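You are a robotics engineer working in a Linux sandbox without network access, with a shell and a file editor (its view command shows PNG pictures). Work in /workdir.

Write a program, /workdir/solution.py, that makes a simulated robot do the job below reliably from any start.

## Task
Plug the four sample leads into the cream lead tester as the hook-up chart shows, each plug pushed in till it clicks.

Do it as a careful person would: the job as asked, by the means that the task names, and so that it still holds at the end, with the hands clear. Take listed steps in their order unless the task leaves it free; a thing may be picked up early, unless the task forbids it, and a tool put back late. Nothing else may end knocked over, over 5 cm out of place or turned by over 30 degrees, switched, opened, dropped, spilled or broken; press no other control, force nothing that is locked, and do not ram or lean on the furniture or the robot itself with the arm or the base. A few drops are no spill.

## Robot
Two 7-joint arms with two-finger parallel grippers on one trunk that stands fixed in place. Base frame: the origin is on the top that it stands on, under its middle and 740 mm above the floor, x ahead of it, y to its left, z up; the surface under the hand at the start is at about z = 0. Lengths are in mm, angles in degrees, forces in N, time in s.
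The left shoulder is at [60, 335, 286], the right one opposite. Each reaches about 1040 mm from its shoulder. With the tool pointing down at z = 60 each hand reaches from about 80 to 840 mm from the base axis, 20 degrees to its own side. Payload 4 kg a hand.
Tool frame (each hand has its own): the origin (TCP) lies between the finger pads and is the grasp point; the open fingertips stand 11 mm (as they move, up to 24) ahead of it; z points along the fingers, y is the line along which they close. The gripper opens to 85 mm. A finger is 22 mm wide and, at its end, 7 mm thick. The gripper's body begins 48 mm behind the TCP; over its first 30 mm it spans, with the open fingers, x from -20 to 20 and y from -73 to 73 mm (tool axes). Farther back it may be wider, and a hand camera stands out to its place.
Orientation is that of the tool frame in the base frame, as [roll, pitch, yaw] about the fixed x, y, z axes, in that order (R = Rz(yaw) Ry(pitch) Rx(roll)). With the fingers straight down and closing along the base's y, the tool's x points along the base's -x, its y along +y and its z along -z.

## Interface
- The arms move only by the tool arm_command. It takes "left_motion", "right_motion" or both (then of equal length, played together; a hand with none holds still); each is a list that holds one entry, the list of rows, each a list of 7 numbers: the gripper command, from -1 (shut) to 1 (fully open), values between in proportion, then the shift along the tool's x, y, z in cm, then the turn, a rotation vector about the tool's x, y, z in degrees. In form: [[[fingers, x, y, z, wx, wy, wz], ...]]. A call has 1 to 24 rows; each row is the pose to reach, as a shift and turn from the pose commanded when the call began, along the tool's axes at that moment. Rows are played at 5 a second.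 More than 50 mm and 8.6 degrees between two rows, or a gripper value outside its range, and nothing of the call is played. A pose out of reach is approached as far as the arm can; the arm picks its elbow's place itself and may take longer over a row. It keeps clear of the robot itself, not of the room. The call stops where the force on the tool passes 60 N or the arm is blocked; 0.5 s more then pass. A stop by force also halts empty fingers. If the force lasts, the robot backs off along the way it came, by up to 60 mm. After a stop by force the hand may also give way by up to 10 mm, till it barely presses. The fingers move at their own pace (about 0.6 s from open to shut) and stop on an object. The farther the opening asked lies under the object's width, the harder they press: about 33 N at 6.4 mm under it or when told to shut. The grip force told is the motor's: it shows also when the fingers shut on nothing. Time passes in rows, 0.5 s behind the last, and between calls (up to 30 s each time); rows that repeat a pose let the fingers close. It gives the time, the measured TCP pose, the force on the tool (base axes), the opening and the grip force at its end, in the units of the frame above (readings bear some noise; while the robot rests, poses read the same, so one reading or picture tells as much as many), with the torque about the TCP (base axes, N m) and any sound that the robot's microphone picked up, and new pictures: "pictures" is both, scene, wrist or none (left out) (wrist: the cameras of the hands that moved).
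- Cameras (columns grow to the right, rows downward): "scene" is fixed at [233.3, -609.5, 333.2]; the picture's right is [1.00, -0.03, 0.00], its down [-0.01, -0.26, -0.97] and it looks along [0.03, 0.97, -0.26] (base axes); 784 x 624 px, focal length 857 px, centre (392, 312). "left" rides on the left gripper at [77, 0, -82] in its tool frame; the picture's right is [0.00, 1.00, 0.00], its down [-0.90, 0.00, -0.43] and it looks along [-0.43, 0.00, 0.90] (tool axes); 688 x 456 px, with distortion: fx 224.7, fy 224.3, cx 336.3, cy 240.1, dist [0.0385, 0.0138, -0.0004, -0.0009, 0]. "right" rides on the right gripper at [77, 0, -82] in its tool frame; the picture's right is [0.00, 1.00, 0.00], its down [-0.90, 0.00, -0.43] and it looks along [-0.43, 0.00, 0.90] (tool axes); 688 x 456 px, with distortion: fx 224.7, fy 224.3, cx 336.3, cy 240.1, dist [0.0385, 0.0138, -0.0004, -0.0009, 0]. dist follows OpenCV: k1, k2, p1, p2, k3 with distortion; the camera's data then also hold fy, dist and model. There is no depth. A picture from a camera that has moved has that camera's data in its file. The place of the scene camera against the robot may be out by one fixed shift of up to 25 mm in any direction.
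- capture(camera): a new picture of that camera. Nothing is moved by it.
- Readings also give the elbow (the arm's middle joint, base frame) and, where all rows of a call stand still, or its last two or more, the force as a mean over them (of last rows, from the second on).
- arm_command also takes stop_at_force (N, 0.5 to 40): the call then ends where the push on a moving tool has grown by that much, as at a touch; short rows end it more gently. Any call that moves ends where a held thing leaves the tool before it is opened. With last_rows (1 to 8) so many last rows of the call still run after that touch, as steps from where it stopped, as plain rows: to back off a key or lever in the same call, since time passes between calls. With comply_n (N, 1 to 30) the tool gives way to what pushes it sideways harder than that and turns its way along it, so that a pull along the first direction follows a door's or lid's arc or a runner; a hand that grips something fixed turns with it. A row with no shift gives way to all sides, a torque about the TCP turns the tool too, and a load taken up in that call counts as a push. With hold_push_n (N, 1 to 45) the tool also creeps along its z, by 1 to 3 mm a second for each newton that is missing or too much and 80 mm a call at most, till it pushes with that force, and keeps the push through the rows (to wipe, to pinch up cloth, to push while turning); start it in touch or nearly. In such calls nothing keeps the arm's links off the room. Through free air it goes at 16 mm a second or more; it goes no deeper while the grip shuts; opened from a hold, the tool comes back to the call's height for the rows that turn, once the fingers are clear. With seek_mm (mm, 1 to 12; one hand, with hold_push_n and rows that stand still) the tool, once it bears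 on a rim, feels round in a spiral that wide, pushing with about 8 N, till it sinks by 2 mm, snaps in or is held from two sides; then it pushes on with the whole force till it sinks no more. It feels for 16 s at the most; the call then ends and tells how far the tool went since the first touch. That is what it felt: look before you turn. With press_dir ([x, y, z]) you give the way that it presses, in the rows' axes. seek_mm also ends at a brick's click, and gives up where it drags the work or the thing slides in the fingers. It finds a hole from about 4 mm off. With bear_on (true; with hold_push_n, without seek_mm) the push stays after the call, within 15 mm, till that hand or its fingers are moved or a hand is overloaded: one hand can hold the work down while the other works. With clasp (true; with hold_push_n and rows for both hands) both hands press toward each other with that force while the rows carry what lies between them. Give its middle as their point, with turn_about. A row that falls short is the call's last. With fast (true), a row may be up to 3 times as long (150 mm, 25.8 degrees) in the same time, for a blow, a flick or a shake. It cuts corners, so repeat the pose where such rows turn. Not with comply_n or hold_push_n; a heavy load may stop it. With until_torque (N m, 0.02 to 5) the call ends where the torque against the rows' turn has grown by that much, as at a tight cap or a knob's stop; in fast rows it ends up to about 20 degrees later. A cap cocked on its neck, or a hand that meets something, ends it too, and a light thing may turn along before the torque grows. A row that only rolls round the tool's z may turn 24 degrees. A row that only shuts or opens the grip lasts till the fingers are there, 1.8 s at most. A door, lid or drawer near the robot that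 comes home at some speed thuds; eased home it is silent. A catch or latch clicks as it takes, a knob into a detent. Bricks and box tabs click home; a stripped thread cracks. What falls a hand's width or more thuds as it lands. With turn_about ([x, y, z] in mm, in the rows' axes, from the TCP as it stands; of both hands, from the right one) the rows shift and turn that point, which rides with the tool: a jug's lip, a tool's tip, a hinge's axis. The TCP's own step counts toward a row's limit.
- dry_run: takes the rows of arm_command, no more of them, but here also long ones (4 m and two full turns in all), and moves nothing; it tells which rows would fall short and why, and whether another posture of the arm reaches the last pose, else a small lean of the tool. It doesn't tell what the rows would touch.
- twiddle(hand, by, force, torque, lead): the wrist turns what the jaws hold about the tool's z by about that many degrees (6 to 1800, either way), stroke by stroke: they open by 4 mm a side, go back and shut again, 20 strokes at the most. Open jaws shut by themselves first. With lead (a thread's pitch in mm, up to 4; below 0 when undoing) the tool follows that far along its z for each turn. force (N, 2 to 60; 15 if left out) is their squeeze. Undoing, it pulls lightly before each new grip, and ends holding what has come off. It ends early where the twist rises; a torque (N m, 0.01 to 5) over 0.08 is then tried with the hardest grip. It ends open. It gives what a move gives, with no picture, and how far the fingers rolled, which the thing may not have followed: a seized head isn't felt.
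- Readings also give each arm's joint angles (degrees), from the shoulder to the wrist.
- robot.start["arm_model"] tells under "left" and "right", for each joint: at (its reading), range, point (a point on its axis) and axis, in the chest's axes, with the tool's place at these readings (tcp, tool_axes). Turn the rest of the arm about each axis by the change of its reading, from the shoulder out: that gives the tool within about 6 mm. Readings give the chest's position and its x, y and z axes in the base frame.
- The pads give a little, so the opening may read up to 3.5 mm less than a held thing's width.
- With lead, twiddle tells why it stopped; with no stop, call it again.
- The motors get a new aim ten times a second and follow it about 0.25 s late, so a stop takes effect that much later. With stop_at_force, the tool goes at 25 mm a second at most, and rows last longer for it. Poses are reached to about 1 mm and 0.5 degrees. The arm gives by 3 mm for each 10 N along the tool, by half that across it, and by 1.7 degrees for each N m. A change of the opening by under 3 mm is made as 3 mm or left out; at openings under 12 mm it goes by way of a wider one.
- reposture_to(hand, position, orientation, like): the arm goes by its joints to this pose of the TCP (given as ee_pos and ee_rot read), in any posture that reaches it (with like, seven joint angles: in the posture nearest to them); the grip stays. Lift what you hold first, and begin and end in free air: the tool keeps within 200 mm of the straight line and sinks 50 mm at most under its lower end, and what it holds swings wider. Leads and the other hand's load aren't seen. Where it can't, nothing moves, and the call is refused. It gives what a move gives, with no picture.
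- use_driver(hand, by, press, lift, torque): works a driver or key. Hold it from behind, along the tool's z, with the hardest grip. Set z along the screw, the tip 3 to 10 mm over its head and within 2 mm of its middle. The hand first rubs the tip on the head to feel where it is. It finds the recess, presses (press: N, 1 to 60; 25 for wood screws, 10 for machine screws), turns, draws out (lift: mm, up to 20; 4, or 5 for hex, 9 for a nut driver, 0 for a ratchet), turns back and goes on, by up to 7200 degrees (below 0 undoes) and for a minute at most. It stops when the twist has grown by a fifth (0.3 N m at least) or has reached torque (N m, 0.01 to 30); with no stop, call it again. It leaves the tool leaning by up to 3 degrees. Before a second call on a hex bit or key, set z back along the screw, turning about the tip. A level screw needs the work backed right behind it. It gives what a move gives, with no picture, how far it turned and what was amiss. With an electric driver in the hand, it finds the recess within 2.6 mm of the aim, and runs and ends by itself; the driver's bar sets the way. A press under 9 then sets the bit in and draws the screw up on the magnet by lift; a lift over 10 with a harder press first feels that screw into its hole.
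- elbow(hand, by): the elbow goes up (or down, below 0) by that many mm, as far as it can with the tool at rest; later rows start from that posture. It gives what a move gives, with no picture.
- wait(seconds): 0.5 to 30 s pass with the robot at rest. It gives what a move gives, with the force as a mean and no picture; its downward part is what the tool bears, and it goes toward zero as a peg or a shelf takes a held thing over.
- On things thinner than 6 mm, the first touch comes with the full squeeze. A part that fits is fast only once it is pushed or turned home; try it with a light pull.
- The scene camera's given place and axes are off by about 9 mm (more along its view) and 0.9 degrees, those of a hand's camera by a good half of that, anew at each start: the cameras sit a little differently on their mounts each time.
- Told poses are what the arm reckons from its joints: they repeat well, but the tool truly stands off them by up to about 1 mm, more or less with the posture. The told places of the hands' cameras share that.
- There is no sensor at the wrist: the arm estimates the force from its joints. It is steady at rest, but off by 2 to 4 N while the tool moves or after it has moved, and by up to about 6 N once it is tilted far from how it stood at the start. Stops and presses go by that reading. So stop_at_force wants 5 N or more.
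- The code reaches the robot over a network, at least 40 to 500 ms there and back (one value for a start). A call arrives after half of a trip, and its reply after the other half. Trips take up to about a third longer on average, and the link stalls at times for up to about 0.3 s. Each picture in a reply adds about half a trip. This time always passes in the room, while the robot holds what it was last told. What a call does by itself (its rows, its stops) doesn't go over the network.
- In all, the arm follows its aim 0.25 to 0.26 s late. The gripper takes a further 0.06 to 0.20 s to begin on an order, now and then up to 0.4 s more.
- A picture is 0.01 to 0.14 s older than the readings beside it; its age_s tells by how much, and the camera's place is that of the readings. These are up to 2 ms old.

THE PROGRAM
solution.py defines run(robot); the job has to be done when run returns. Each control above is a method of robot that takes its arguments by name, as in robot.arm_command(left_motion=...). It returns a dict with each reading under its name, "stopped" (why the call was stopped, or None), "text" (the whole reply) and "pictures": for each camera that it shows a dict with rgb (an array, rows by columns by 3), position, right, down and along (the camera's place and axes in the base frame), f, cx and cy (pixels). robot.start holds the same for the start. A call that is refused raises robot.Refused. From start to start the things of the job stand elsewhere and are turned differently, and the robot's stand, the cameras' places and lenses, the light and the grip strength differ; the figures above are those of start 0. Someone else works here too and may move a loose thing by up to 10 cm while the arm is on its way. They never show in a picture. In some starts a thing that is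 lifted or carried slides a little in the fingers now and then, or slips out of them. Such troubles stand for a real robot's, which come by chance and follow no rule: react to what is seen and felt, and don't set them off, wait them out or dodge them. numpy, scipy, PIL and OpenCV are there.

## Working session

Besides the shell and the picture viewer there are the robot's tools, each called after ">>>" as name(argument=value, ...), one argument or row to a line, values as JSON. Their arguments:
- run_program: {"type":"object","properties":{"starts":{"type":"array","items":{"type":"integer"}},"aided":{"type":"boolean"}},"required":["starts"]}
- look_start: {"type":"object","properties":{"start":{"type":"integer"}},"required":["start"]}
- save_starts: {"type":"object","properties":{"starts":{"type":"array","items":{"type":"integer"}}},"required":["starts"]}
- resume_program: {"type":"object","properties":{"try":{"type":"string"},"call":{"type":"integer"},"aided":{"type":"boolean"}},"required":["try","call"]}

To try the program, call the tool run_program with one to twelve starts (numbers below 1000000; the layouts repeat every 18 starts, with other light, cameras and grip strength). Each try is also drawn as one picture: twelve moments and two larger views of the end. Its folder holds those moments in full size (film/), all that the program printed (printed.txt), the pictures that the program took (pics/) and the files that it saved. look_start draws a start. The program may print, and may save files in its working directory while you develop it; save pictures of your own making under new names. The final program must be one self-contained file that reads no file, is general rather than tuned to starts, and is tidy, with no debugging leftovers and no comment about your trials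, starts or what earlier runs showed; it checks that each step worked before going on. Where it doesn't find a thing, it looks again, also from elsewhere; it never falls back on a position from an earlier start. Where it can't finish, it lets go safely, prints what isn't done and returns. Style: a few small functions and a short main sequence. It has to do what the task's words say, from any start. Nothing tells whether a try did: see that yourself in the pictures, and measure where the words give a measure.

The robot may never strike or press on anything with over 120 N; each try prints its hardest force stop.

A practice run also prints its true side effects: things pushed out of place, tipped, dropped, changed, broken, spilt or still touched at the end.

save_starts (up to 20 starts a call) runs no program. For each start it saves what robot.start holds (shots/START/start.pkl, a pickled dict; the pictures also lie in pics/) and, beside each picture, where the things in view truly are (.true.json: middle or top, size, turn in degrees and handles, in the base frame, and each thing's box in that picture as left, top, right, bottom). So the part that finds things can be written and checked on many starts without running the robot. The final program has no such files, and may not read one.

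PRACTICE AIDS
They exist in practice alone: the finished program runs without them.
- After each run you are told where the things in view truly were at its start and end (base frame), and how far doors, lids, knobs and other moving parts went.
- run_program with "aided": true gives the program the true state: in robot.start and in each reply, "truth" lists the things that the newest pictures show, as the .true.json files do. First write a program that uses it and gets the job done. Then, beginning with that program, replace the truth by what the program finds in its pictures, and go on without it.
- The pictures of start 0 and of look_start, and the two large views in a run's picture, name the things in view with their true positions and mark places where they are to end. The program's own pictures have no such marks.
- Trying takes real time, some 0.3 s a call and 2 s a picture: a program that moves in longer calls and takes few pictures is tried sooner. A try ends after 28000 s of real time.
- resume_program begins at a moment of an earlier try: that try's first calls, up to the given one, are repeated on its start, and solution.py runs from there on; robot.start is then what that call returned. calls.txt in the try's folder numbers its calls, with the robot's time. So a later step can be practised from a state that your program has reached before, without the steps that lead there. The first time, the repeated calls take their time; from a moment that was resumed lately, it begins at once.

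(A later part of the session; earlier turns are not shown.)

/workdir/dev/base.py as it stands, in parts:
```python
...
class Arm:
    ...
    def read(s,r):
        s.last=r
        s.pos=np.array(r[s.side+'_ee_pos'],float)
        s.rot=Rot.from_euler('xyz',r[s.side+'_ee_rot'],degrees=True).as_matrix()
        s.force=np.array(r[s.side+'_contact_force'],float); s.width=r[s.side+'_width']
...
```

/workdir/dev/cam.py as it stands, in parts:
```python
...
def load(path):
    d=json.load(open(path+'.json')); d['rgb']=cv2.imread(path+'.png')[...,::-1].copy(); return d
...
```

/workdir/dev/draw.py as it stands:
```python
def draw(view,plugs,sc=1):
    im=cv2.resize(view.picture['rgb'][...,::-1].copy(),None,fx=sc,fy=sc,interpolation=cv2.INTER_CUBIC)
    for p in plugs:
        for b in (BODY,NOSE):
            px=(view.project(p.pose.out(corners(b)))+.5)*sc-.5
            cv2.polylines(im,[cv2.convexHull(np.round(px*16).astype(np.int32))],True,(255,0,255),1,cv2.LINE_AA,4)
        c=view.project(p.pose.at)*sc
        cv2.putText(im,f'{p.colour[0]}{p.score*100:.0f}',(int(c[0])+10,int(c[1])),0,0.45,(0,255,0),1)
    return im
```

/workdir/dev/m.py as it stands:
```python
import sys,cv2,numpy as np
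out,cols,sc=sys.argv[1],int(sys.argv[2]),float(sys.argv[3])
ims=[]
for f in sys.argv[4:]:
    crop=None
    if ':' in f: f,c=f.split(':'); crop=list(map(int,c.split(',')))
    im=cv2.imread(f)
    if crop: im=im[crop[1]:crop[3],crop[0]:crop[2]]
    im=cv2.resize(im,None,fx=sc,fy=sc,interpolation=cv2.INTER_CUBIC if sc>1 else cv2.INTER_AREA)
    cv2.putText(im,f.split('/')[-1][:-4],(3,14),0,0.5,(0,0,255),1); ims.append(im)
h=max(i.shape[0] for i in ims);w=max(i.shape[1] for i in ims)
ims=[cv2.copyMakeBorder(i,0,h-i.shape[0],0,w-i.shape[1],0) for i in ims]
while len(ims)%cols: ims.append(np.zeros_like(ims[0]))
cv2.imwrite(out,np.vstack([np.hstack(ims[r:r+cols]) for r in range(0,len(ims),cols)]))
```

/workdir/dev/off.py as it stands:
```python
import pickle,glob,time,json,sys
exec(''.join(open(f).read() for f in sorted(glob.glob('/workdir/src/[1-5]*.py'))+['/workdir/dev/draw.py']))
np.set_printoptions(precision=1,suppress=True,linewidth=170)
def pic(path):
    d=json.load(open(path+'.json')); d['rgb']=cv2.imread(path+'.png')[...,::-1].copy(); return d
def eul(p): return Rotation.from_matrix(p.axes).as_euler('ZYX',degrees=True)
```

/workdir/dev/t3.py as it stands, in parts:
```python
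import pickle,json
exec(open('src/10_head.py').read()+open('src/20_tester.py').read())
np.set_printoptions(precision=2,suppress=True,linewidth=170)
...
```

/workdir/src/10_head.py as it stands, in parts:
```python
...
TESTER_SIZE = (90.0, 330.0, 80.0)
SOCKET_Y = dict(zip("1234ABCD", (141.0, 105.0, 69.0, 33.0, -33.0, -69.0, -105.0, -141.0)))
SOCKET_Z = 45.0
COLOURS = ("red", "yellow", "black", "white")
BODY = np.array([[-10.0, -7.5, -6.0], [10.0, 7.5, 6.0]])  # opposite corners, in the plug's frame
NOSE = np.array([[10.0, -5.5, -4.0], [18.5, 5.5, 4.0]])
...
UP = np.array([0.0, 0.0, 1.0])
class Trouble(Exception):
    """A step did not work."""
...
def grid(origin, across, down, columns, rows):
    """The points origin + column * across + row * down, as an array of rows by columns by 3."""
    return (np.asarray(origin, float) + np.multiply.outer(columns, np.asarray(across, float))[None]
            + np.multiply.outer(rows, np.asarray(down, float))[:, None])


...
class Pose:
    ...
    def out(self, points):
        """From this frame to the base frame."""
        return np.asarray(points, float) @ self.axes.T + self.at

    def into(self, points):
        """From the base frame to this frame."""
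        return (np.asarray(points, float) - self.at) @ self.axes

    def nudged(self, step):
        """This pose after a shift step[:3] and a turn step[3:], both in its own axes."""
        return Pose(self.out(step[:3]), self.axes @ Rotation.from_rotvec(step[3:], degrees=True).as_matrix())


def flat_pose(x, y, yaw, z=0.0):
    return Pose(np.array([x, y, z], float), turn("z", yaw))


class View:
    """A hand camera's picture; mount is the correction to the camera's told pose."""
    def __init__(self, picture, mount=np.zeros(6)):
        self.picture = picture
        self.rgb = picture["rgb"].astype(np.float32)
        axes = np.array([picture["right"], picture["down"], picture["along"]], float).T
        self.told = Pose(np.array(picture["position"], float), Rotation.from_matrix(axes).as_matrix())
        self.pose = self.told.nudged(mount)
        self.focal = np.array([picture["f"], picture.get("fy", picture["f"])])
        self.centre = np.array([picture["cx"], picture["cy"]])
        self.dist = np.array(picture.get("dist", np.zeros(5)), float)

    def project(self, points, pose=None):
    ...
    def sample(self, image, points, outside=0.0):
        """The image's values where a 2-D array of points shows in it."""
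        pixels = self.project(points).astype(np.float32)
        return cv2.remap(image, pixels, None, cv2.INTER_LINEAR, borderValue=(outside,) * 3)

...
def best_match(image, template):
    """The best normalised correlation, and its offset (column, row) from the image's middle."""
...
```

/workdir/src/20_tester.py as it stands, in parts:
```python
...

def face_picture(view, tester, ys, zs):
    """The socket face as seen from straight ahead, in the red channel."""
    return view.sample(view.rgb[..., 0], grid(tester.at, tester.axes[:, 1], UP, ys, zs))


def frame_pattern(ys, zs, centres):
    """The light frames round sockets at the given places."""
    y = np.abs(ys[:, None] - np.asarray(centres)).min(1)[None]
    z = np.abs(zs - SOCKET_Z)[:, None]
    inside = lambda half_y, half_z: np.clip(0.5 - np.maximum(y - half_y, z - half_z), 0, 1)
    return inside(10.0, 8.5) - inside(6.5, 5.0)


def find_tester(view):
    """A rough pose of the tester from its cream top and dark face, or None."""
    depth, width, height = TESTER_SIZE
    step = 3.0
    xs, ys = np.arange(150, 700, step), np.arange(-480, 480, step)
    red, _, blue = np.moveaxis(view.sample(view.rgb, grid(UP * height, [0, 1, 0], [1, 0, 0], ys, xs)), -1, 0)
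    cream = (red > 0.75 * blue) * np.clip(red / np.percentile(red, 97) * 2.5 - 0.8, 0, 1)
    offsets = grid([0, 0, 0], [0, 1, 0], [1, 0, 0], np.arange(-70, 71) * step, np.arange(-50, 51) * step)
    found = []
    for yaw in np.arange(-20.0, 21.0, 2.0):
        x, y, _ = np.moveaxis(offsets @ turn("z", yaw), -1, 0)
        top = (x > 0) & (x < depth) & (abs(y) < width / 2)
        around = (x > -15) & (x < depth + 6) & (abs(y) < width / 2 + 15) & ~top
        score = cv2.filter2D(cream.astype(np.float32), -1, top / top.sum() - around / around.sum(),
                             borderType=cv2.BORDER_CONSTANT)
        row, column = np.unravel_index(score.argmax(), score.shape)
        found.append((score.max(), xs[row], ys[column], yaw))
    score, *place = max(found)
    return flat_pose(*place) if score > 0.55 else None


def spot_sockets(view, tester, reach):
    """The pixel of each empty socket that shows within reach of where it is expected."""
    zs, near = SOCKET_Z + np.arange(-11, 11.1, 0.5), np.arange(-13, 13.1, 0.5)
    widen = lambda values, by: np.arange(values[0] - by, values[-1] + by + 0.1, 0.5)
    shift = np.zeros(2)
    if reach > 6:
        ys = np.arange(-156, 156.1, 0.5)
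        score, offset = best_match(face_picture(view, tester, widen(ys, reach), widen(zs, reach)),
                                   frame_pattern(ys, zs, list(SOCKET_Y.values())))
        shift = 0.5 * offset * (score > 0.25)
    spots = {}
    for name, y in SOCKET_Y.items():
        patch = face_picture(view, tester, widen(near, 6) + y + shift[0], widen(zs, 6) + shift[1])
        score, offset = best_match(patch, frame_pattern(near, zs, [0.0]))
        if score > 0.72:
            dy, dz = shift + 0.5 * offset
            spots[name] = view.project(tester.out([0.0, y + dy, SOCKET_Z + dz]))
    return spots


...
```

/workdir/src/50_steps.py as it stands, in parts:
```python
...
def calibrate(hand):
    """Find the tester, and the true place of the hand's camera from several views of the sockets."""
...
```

View /workdir/v/a.png

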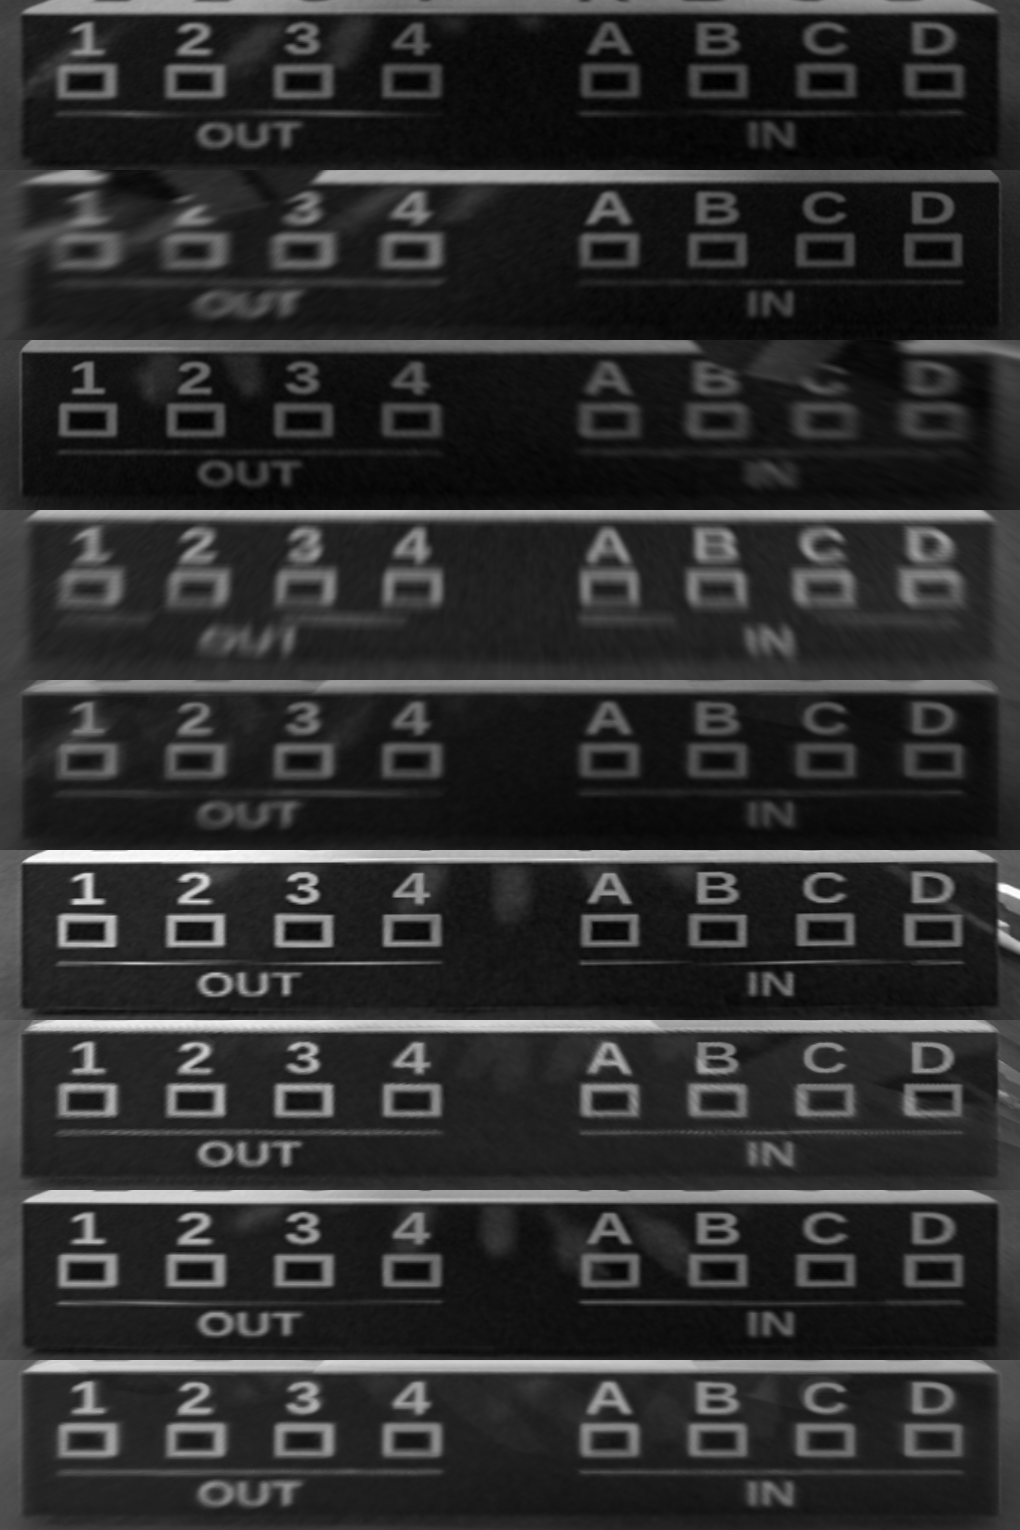

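```bash
cd /workdir && cp -r src src_old && python3 - <<'E'
s=open('src/20_tester.py').read()
a=s.index('def face_picture'); b=s.index('def find_tester'); c=s.index('def spot_sockets')
new=s[:a]+'''def face_picture(view, tester, ys, zs):
    """The socket face as seen from straight ahead, in the red channel."""
    return view.sample(view.rgb[..., 0], grid(tester.at, tester.axes[:, 1], UP, ys, zs))


@dataclass
class Marks:
    """A strip of the socket face, over FACE_YS and zs, that has one mark for each socket."""
    zs: np.ndarray
    strip: np.ndarray

    def of(self, name):
        return self.strip[:, abs(FACE_YS - SOCKET_Y[name]) <= 13]

    def point(self, name):
        return np.array([0.0, SOCKET_Y[name], self.zs.mean()])


def socket_frames():
    """The light frames round the empty sockets."""
    zs = SOCKET_Z + np.arange(-11, 11.1, 0.5)
    y = np.abs(FACE_YS[:, None] - list(SOCKET_Y.values())).min(1)[None]
    z = np.abs(zs - SOCKET_Z)[:, None]
    inside = lambda half_y, half_z: np.clip(0.5 - np.maximum(y - half_y, z - half_z), 0, 1)
    return Marks(zs, inside(10.0, 8.5) - inside(6.5, 5.0))


def socket_labels(views, tester):
    """The labels over the sockets, which no plug will hide."""
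    zs = np.arange(55.5, 76.6, 0.5)
    return Marks(zs, np.median([face_picture(view, tester, FACE_YS, zs) for view in views], 0))


'''+s[b:c]+'''def spot_marks(view, tester, marks, reach):
    """The pixel of each mark that shows within reach of where it is expected."""
    widen = lambda values, by: np.arange(values[0] - by, values[-1] + by + 0.1, 0.5)
    shift = np.zeros(2)
    if reach > 6:
        score, offset = best_match(face_picture(view, tester, widen(FACE_YS, reach), widen(marks.zs, reach)),
                                   marks.strip)
        shift = 0.5 * offset * (score > 0.25)
    spots = {}
    for name, y in SOCKET_Y.items():
        patch = face_picture(view, tester, widen([y - 13, y + 13], 6) + shift[0], widen(marks.zs, 6) + shift[1])
        score, offset = best_match(patch, marks.of(name))
        if score > 0.72:
            spots[name] = view.project(tester.out(marks.point(name) + [0, *(shift + 0.5 * offset)]))
    return spots


def fit_tester(views, tester, marks, calibrate=False):
    """The tester's pose from its marks, and the camera's mount, which is fitted too with calibrate."""
    mount = views[0].mount
    for reach in (24, 12, 4):
        spots = [spot_marks(view, tester, marks, reach) for view in views]
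        if sum(map(len, spots)) < 3 * len(views):
            raise Trouble("too few sockets are in view")

        def misses(values):
            pose, errors = flat_pose(*values[:3]), []
            for view, seen in zip(views, spots):
                camera = view.told.nudged(values[3:]) if calibrate else view.pose
                errors += [view.project(pose.out(marks.point(name)), camera) - pixel for name, pixel in seen.items()]
            return np.concatenate([np.ravel(errors), values[3:] / [16, 16, 16, 2, 2, 2] if calibrate else []])

        fit = least_squares(misses, [*tester.at[:2], tester.yaw, *(mount if calibrate else [])], loss="soft_l1")
        tester = flat_pose(*fit.x[:3])
        if calibrate:
            mount = fit.x[3:]
            views = [View(view.picture, mount) for view in views]
    if np.median(np.abs(fit.fun)) > 1.0:
        raise Trouble("the sockets do not fit the tester's shape")
    return tester, mount


# ---------------------------------------------------------------- the chart

def glyph(ink):
    """The largest mark near the middle of a patch, cut out and brought to a standard size."""
    ink = cv2.normalize(ink.astype(np.float32), None, 0, 1, cv2.NORM_MINMAX)
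    _, _, stats, middles = cv2.connectedComponentsWithStats((ink > 0.55).astype(np.uint8))
    off_middle = np.linalg.norm(middles / ink.shape[::-1] - 0.5, axis=1)
    x, y, width, height, _ = stats[1 + (stats[:, 4] * np.exp(-20 * off_middle ** 2))[1:].argmax()]
    cut = cv2.GaussianBlur(cv2.resize(ink[y:y + height, x:x + width], (16, 20)), (0, 0), 0.8).ravel()
    return (cut - cut.mean()) / (np.linalg.norm(cut - cut.mean()) + 1e-9)


def bar_ends(mask):
    """The left and right end of each long, thin and about level patch in a mask."""
    count, patches, stats, _ = cv2.connectedComponentsWithStats(mask.astype(np.uint8))
    ends = []
    for index in range(1, count):
        left, _, length, height, area = stats[index]
        if 100 < length < 280 and height < 0.3 * length and 0.025 < area / length ** 2 < 0.09:
            rows, columns = np.nonzero(patches == index)
            line = np.polyfit(columns, rows, 1)
            ends.append(np.array([[x, np.polyval(line, x)] for x in (left, left + length)]))
    return ends


def read_chart(view, tester, labels):
    """The two sockets of each lead, as the chart names them left and right of the lead's bar."""
    plane = grid(tester.out([235, 0, 190]), -tester.axes[:, 1], tester.axes @ [-0.3, 0, -0.95],
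                 np.arange(-420, 420), np.arange(-170, 170))
    red, green, blue = np.moveaxis(view.sample(view.rgb, plane) + 1, -1, 0)
    paper = cv2.morphologyEx(green, cv2.MORPH_CLOSE, np.ones((25, 25), np.uint8))
    masks = {"red": (green < 0.6 * red) & (blue < 0.7 * red), "yellow": (green > 0.7 * red) & (blue < 0.6 * green),
             "black": (red < 0.5 * paper) & (green < 0.5 * paper) & (paper > 80)}
    bars = {colour: bar_ends(cv2.morphologyEx(mask.astype(np.uint8), cv2.MORPH_OPEN, np.ones((3, 9), np.uint8)))
            for colour, mask in masks.items()}
    if not bars["red"]:
        raise Trouble("the chart is not in view")
    chart = {colour: [] for colour in COLOURS}
    for names, along in (("1234", -0.26), ("ABCD", 1.25)):
        scores = np.zeros((4, 4))  # the white lead gets the socket that is left over
        for colour, found in bars.items():
            beside = [ends for ends in found if (np.abs(ends - bars["red"][0]) < [25, 130]).all()]
            if len(beside) != 1:
                raise Trouble(f"the chart's {colour} bar is not clear")
            left, right = beside[0]
            size = int(0.09 * (right - left)[0]) * 2
            ink = -cv2.getRectSubPix(green, (size, size), tuple(left + along * (right - left)))
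            scores[COLOURS.index(colour)] = [glyph(ink) @ glyph(labels.of(name)[::-1, ::-1]) for name in names]
        for row, column in zip(*linear_sum_assignment(-scores)):
            if COLOURS[row] in bars and scores[row, column] < max(0.6, scores[row].max()):
                raise Trouble("the chart's writing is not clear")
            chart[COLOURS[row]].append(names[column])
    return chart


'''
open('src/20_tester.py','w').write(new)
s=open('src/10_head.py').read()
s=s.replace("SOCKET_Z = 45.0\n","SOCKET_Z = 45.0\nFACE_YS = np.arange(-156, 156.1, 0.5)\n").replace("        self.picture = picture\n","        self.picture, self.mount = picture, mount\n")
open('src/10_head.py','w').write(s)
E
cat > dev/t7.py <<'E'
exec(open('/workdir/dev/off.py').read())
import scipy.optimize
L0=linear_sum_assignment
def linear_sum_assignment(x): print((-x*100).round()[:3].tolist()); return L0(x)
for st in (0,2,13):
    log=pickle.load(open(f'runs/004_start{st}/log.pkl','rb'))
    for side in('right','left'):
        L={t:r for s,t,r in log if s==side}
        rough=find_tester(View(L['first']['pictures'][side]))
        pics=[L[k]['pictures'][side] for k in('c1','c2','c3','c4')]
        te,m=fit_tester([View(p) for p in pics],rough,socket_frames(),True)
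        lab=socket_labels([View(p,m) for p in pics],te)
        t0=time.time()
        print(st,side,read_chart(View(L['chart']['pictures'][side],m),te,lab),round(time.time()-t0,2))
        for k in L:
            if k=='chart': continue
            v=View(L[k]['pictures'][side],m)
            try:
                t2,_=fit_tester([v],te.nudged(np.array([5,-6,0,0,0,2.])),lab); print('   ',k,te.into(t2.at)[:2],round(t2.yaw-te.yaw,2),len(spot_marks(v,t2,lab,4)),end='')
            except Trouble as e: print('   ',k,e,end='')
        print()
E
python3 dev/t7.py
```

```text
[[31.0, 78.0, 49.0, -19.0], [80.0, 28.0, 12.0, -20.0], [12.0, -9.0, 17.0, 90.0]]
[[-36.0, 45.0, 84.0, 49.0], [97.0, -2.0, -10.0, -14.0], [-20.0, 90.0, 23.0, 54.0]]
0 right {'red': ['2', 'C'], 'yellow': ['1', 'A'], 'black': ['4', 'B'], 'white': ['3', 'D']} 0.06
    first [-0.5 -0.1] 0.05 8    c1 [-0.3 -0.1] 0.05 8    c2 [ 0. -0.] 0.1 8    c3 [0.2 0.1] -0.04 8    c4 too few sockets are in view    top too few sockets are in view    topl too few sockets are in view    topr [0.8 0.1] 0.02 7
[[43.0, 92.0, 55.0, -8.0], [83.0, 36.0, 13.0, -20.0], [21.0, -11.0, -2.0, 81.0]]
[[-41.0, 54.0, 91.0, 58.0], [99.0, -13.0, -16.0, -16.0], [-25.0, 91.0, 47.0, 59.0]]
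0 left {'red': ['2', 'C'], 'yellow': ['1', 'A'], 'black': ['4', 'B'], 'white': ['3', 'D']} 0.05
    first [0.  0.1] -0.01 8    c1 [0.1 0. ] 0.02 8    c2 [-0.1 -0.2] -0.04 7    c3 too few sockets are in view    c4 too few sockets are in view    top too few sockets are in view    topl too few sockets are in view    topr [-0.3  0.5] -0.1 7
[[25.0, 79.0, 48.0, -17.0], [92.0, 21.0, 9.0, -22.0], [9.0, -19.0, -2.0, 88.0]]
[[-32.0, 62.0, 83.0, 53.0], [93.0, -14.0, -20.0, -25.0], [-33.0, 79.0, 42.0, 57.0]]
2 right {'red': ['2', 'C'], 'yellow': ['1', 'A'], 'black': ['4', 'B'], 'white': ['3', 'D']} 0.05
    first too few sockets are in view    c1 [-0.1 -0.1] 0.08 8    c2 [-0. -0.] 0.0 8    c3 too few sockets are in view    c4 too few sockets are in view    top too few sockets are in view    topl too few sockets are in view    topr [ 0.2 -0. ] -0.15 7
[[26.0, 81.0, 44.0, -26.0], [92.0, 38.0, 22.0, -17.0], [7.0, -3.0, 12.0, 92.0]]
[[-44.0, 38.0, 80.0, 51.0], [97.0, 0.0, -18.0, -15.0], [-39.0, 69.0, 35.0, 49.0]]
2 left {'red': ['2', 'C'], 'yellow': ['1', 'A'], 'black': ['4', 'B'], 'white': ['3', 'D']} 0.04
    first too few sockets are in view    c1 [ 0. -0.] 0.04 8    c2 [-0.1 -0.1] 0.01 8    c3 [0.  0.3] 0.01 7    c4 too few sockets are in view    top too few sockets are in view    topl too few sockets are in view    topr [0.1 0.8] -0.08 7
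[[36.0, 82.0, 45.0, -16.0], [84.0, 33.0, 7.0, -24.0], [10.0, -2.0, 23.0, 83.0]]
[[-31.0, 59.0, 93.0, 64.0], [92.0, -7.0, -9.0, -6.0], [-16.0, 95.0, 44.0, 67.0]]
13 right {'red': ['2', 'C'], 'yellow': ['1', 'A'], 'black': ['4', 'B'], 'white': ['3', 'D']} 0.05
    first [-0.  -0.3] 0.06 8    c1 [-0.2 -0. ] 0.01 8    c2 [-0.  -0.1] 0.02 7    c3 [0.1 0.3] -0.05 7    c4 too few sockets are in view    top too few sockets are in view    topl too few sockets are in view    topr [-0.1  0.3] -0.01 7
[[33.0, 68.0, 46.0, -10.0], [89.0, 33.0, 14.0, -24.0], [11.0, -10.0, -0.0, 80.0]]
[[-36.0, 61.0, 89.0, 76.0], [77.0, -3.0, -8.0, -17.0], [-24.0, 91.0, 37.0, 66.0]]
13 left {'red': ['2', 'C'], 'yellow': ['1', 'A'], 'black': ['4', 'B'], 'white': ['3', 'D']} 0.04
    first [-0.   0.3] 0.07 8    c1 [-0.3 -0.1] 0.02 8    c2 [ 0.  -0.1] -0.04 8    c3 [0.  0.2] -0.02 8    c4 too few sockets are in view    top too few sockets are in view    topl too few sockets are in view    topr [0.7 0.8] 0.1 7
```

```bash
cd /workdir && python3 - <<'E'
exec(open('/workdir/dev/off.py').read())
ims=[]
for st in (0,2):
    log=pickle.load(open(f'runs/004_start{st}/log.pkl','rb'))
    side='right'
    L={t:r for s,t,r in log if s==side}
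    rough=find_tester(View(L['first']['pictures'][side]))
    pics=[L[k]['pictures'][side] for k in('c1','c2','c3','c4')]
    te,m=fit_tester([View(p) for p in pics],rough,socket_frames(),True)
    col=[]
    for k in ('first','c1','c2','c3','c4','top','topl','topr'):
        v=View(L[k]['pictures'][side],m)
        if st==0: print(k,te.into(v.pose.at))
        col.append(v.sample(v.rgb,grid(te.at+80*UP,te.axes[:,1],te.axes[:,0],np.arange(175,-175,-.5),np.arange(70,-10,-.5)))[...,::-1])
    ims.append(np.vstack(col))
cv2.imwrite('v/a.png',np.hstack(ims).astype(np.uint8))
E
```

```text
first [-162.3  -40.4  290.2]
c1 [-125.9    0.   172. ]
c2 [-103.7  -99.3  170.7]
c3 [-104.2   98.3  170.5]
c4 [-70.   -0.6 230.7]
top [-112.    -0.4  326.8]
topl [-112.3  129.2  266.4]
topr [-113.4 -130.   266.8]
```

View /workdir/v/a.png

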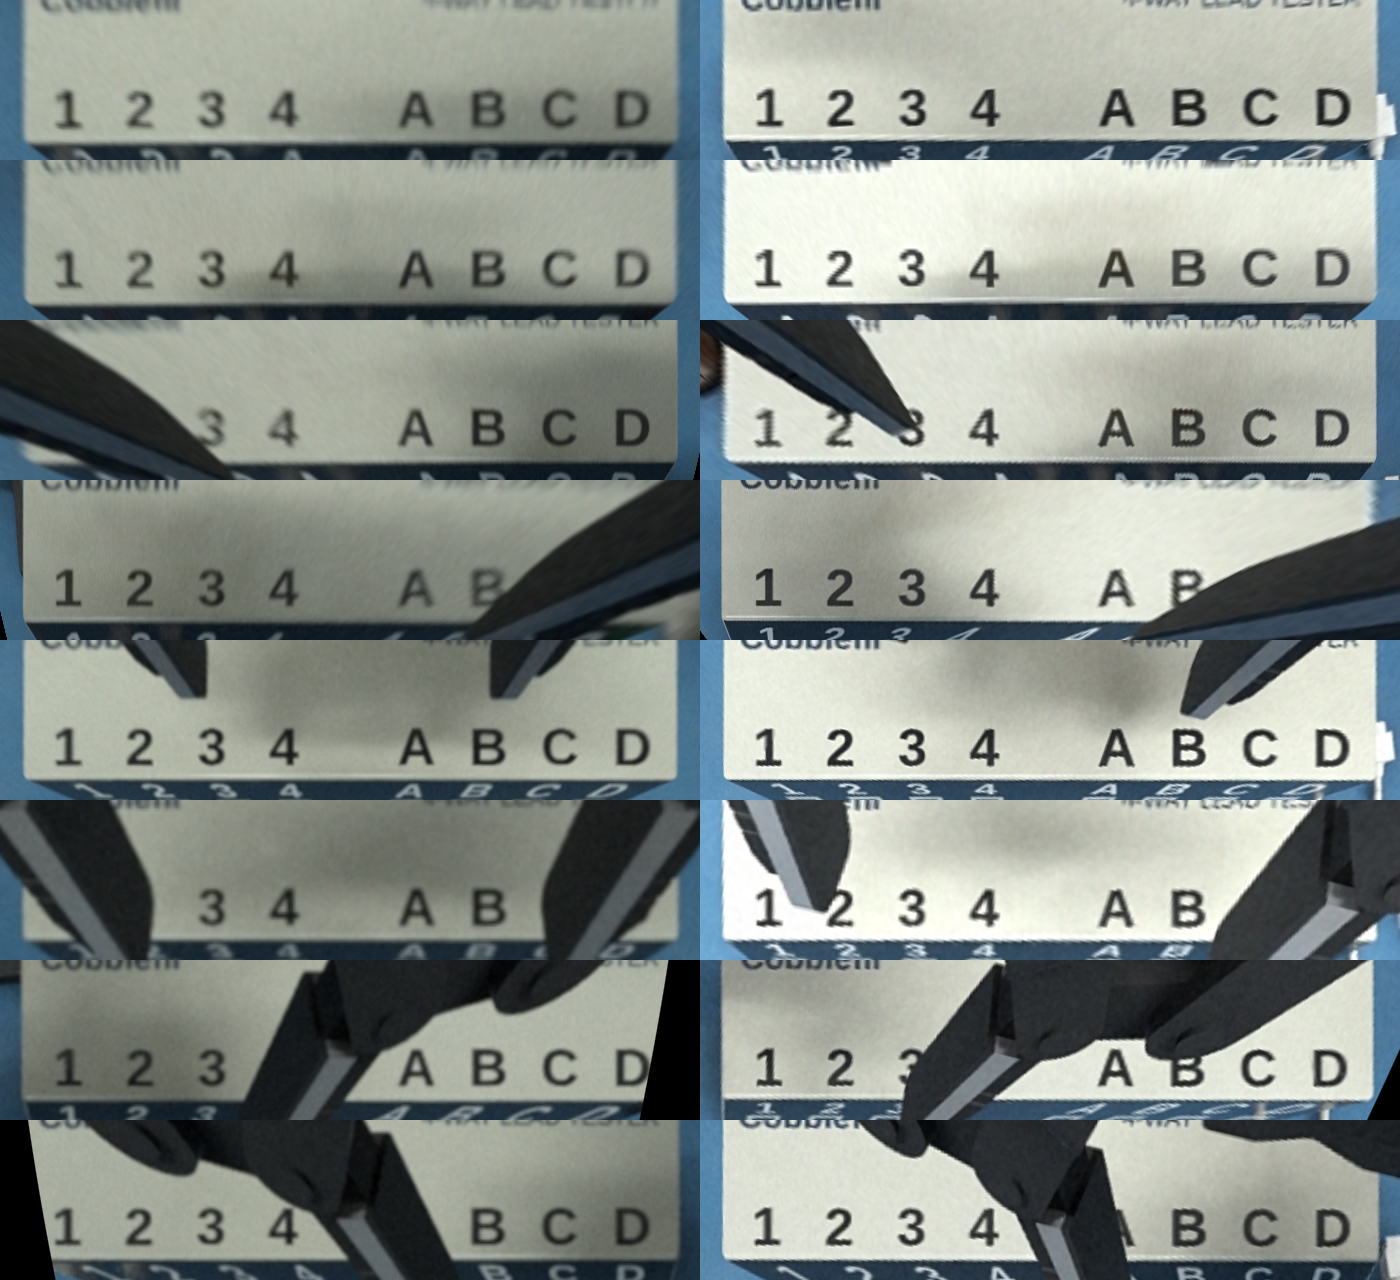

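```bash
cd /workdir && python3 - <<'E'
s=open('src/20_tester.py').read()
a=s.index('def face_picture'); b=s.index('def find_tester'); c=s.index('def spot_marks'); d=s.index('def fit_tester')
new=s[:a]+'''@dataclass
class Marks:
    """A picture of a strip along the tester that has one mark for each socket."""
    middle: np.ndarray
    upward: np.ndarray
    half_height: float
    reach: float  # how far from its expected place a mark is looked for
    strip: np.ndarray = None

    def seen(self, view, tester, half_width, y=0.0, up=0.0, margin=0.0):
        """A stretch of the strip as seen from straight ahead, in the red channel."""
        steps = lambda half: np.arange(-half - margin, half + margin + 0.1, 0.5)
        points = grid(self.middle, [0, 1, 0], self.upward, y + steps(half_width), up + steps(self.half_height))
        return view.sample(view.rgb[..., 0], tester.out(points))

    def of(self, name):
        return self.strip[:, abs(STRIP_YS - SOCKET_Y[name]) <= 13]

    def point(self, name):
        return self.middle + [0, SOCKET_Y[name], 0]


def socket_frames():
    """The light frames round the empty sockets."""
    y = np.abs(STRIP_YS[:, None] - list(SOCKET_Y.values())).min(1)[None]
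    z = np.abs(np.arange(-11, 11.1, 0.5))[:, None]
    inside = lambda half_y, half_z: np.clip(0.5 - np.maximum(y - half_y, z - half_z), 0, 1)
    return Marks(SOCKET_Z * UP, UP, 11, 6, inside(10.0, 8.5) - inside(6.5, 5.0))


def top_labels(view, tester):
    """The sockets' labels on the tester's top, which no plug will hide."""
    labels = Marks(np.array([16.0, 0.0, TESTER_SIZE[2]]), np.array([1.0, 0.0, 0.0]), 12, 12)
    labels.strip = labels.seen(view, tester, STRIP_YS[-1])
    return labels


'''+s[b:c]+'''def spot_marks(view, tester, marks, slide):
    """The pixel of each mark that shows, after sliding the whole strip by up to slide to its best place."""
    shift = np.zeros(2)
    if slide:
        score, offset = best_match(marks.seen(view, tester, STRIP_YS[-1], margin=slide), marks.strip)
        shift = 0.5 * offset * (score > 0.25)
    spots = {}
    for name, y in SOCKET_Y.items():
        score, offset = best_match(marks.seen(view, tester, 13, y + shift[0], shift[1], marks.reach), marks.of(name))
        if score > 0.74:
            dy, up = shift + 0.5 * offset
            spots[name] = view.project(tester.out(marks.point(name) + [0, dy, 0] + up * marks.upward))
    return spots


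'''+s[d:]
new=new.replace('''    for reach in (24, 12, 4):
        spots = [spot_marks(view, tester, marks, reach) for view in views]''','''    for slide in (24, 12, 0) if calibrate else (0, 0):
        spots = [spot_marks(view, tester, marks, slide) for view in views]''').replace("glyph(labels.of(name)[::-1, ::-1])","glyph(-labels.of(name)[::-1, ::-1])")
open('src/20_tester.py','w').write(new)
s=open('src/10_head.py').read().replace('FACE_YS','STRIP_YS'); open('src/10_head.py','w').write(s)
s=open('dev/t7.py').read().replace("socket_labels([View(p,m) for p in pics],te)","top_labels(View(pics[3],m),te)").replace("lab,4)","lab,0)"); open('dev/t7.py','w').write(s)
E
python3 dev/t7.py
```

```text
[[37.0, 88.0, 46.0, -13.0], [95.0, 20.0, -2.0, -20.0], [-10.0, -25.0, 1.0, 88.0]]
[[-35.0, 44.0, 88.0, 52.0], [91.0, -10.0, -18.0, -26.0], [-25.0, 98.0, 51.0, 67.0]]
0 right {'red': ['2', 'C'], 'yellow': ['1', 'A'], 'black': ['4', 'B'], 'white': ['3', 'D']} 0.06
    first [-1.3  0.1] -0.02 8    c1 [-0.9  0. ] 0.04 6    c2 [-0.8  0.1] 0.21 5    c3 [-0.6  0. ] -0.13 5    c4 [ 0. -0.] -0.0 8    top [-0.2 -0.2] 0.02 4    topl [-0.5 -0.1] -0.02 6    topr [0.  0.4] 0.04 6
[[38.0, 79.0, 49.0, -14.0], [93.0, 21.0, 7.0, -24.0], [0.0, -20.0, -4.0, 85.0]]
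[[-45.0, 55.0, 90.0, 62.0], [94.0, -14.0, -20.0, -26.0], [-31.0, 87.0, 49.0, 64.0]]
0 left {'red': ['2', 'C'], 'yellow': ['1', 'A'], 'black': ['4', 'B'], 'white': ['3', 'D']} 0.04
    first [0.  0.1] 0.01 8    c1 [ 0.2 -0. ] 0.03 8    c2 [-0.1 -0.1] 0.09 5    c3 [-0.  -0.1] -0.03 5    c4 [ 0. -0.] 0.0 8    top [-0.   0.1] -0.06 4    topl [0.2 0.4] -0.1 6    topr [-0.3  0.7] -0.09 7
[[32.0, 82.0, 49.0, -14.0], [94.0, 29.0, 4.0, -18.0], [1.0, -16.0, -0.0, 94.0]]
[[-36.0, 47.0, 88.0, 51.0], [96.0, -17.0, -27.0, -27.0], [-40.0, 79.0, 47.0, 57.0]]
2 right {'red': ['2', 'C'], 'yellow': ['1', 'A'], 'black': ['4', 'B'], 'white': ['3', 'D']} 0.05
    first [ 0.1 -0.3] 0.13 8    c1 [-0.3  0.1] 0.1 8    c2 [-0.2  0.1] 0.11 6    c3 [-0.2  0.1] -0.06 5    c4 [ 0. -0.] 0.0 8    top [-0.3  0.3] -0.07 5    topl [0.1 0.7] -0.04 5    topr [0.1 0.5] -0.1 7
[[26.0, 86.0, 47.0, -20.0], [96.0, 23.0, 4.0, -7.0], [-4.0, -20.0, -6.0, 94.0]]
[[-38.0, 47.0, 88.0, 57.0], [92.0, -11.0, -27.0, -28.0], [-42.0, 80.0, 48.0, 63.0]]
2 left {'red': ['2', 'C'], 'yellow': ['1', 'A'], 'black': ['4', 'B'], 'white': ['3', 'D']} 0.05
    first [ 0.6 -0.1] 0.09 8    c1 [0.1 0.2] 0.04 8    c2 [-0.2  0.1] 0.16 5    c3 [0.1 0.2] 0.03 5    c4 [-0. -0.] 0.0 8    top [-0.6  0.5] -0.11 4    topl [-0.2  0.9] -0.09 5    topr [0.1 1.2] -0.05 7
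[[40.0, 76.0, 50.0, -14.0], [92.0, 20.0, 3.0, -16.0], [-2.0, -15.0, 2.0, 91.0]]
[[-30.0, 56.0, 96.0, 62.0], [89.0, -8.0, -13.0, -19.0], [-19.0, 94.0, 51.0, 70.0]]
13 right {'red': ['2', 'C'], 'yellow': ['1', 'A'], 'black': ['4', 'B'], 'white': ['3', 'D']} 0.04
    first [-0.3 -0.1] 0.06 8    c1 [-0.5  0.1] -0.08 8    c2 [-0.4 -0.3] 0.14 5    c3 [-0.1  0.6] -0.21 5    c4 [-0. -0.] 0.0 8    top [-0.4  0.5] -0.08 4    topl [0.5 0.9] -0.27 6    topr [-0.2  0.7] -0.04 7
[[27.0, 79.0, 45.0, -15.0], [91.0, 23.0, 8.0, -19.0], [-4.0, -21.0, -7.0, 88.0]]
[[-35.0, 57.0, 84.0, 70.0], [70.0, -4.0, 0.0, -15.0], [-24.0, 86.0, 37.0, 69.0]]
13 left {'red': ['2', 'C'], 'yellow': ['1', 'A'], 'black': ['4', 'B'], 'white': ['3', 'D']} 0.04
    first [-0.5  0.3] -0.0 8    c1 [-0.5 -0.1] -0.04 8    c2 [-0.2  0.3] -0.15 5    c3 [-0.2 -0.2] -0.12 5    c4 [ 0. -0.] 0.0 8    top [-1.  0.] -0.05 4    topl [-0.  -0.7] -0.14 6    topr [0.4 0.8] 0.07 6
```

```bash
cd /workdir && P=runs/006_start0/pics; python3 dev/m.py v/a.png 2 1 $P/098_right.png $P/160_right.png $P/046_right.png $P/049_right.png
```

```text
(no output)
```

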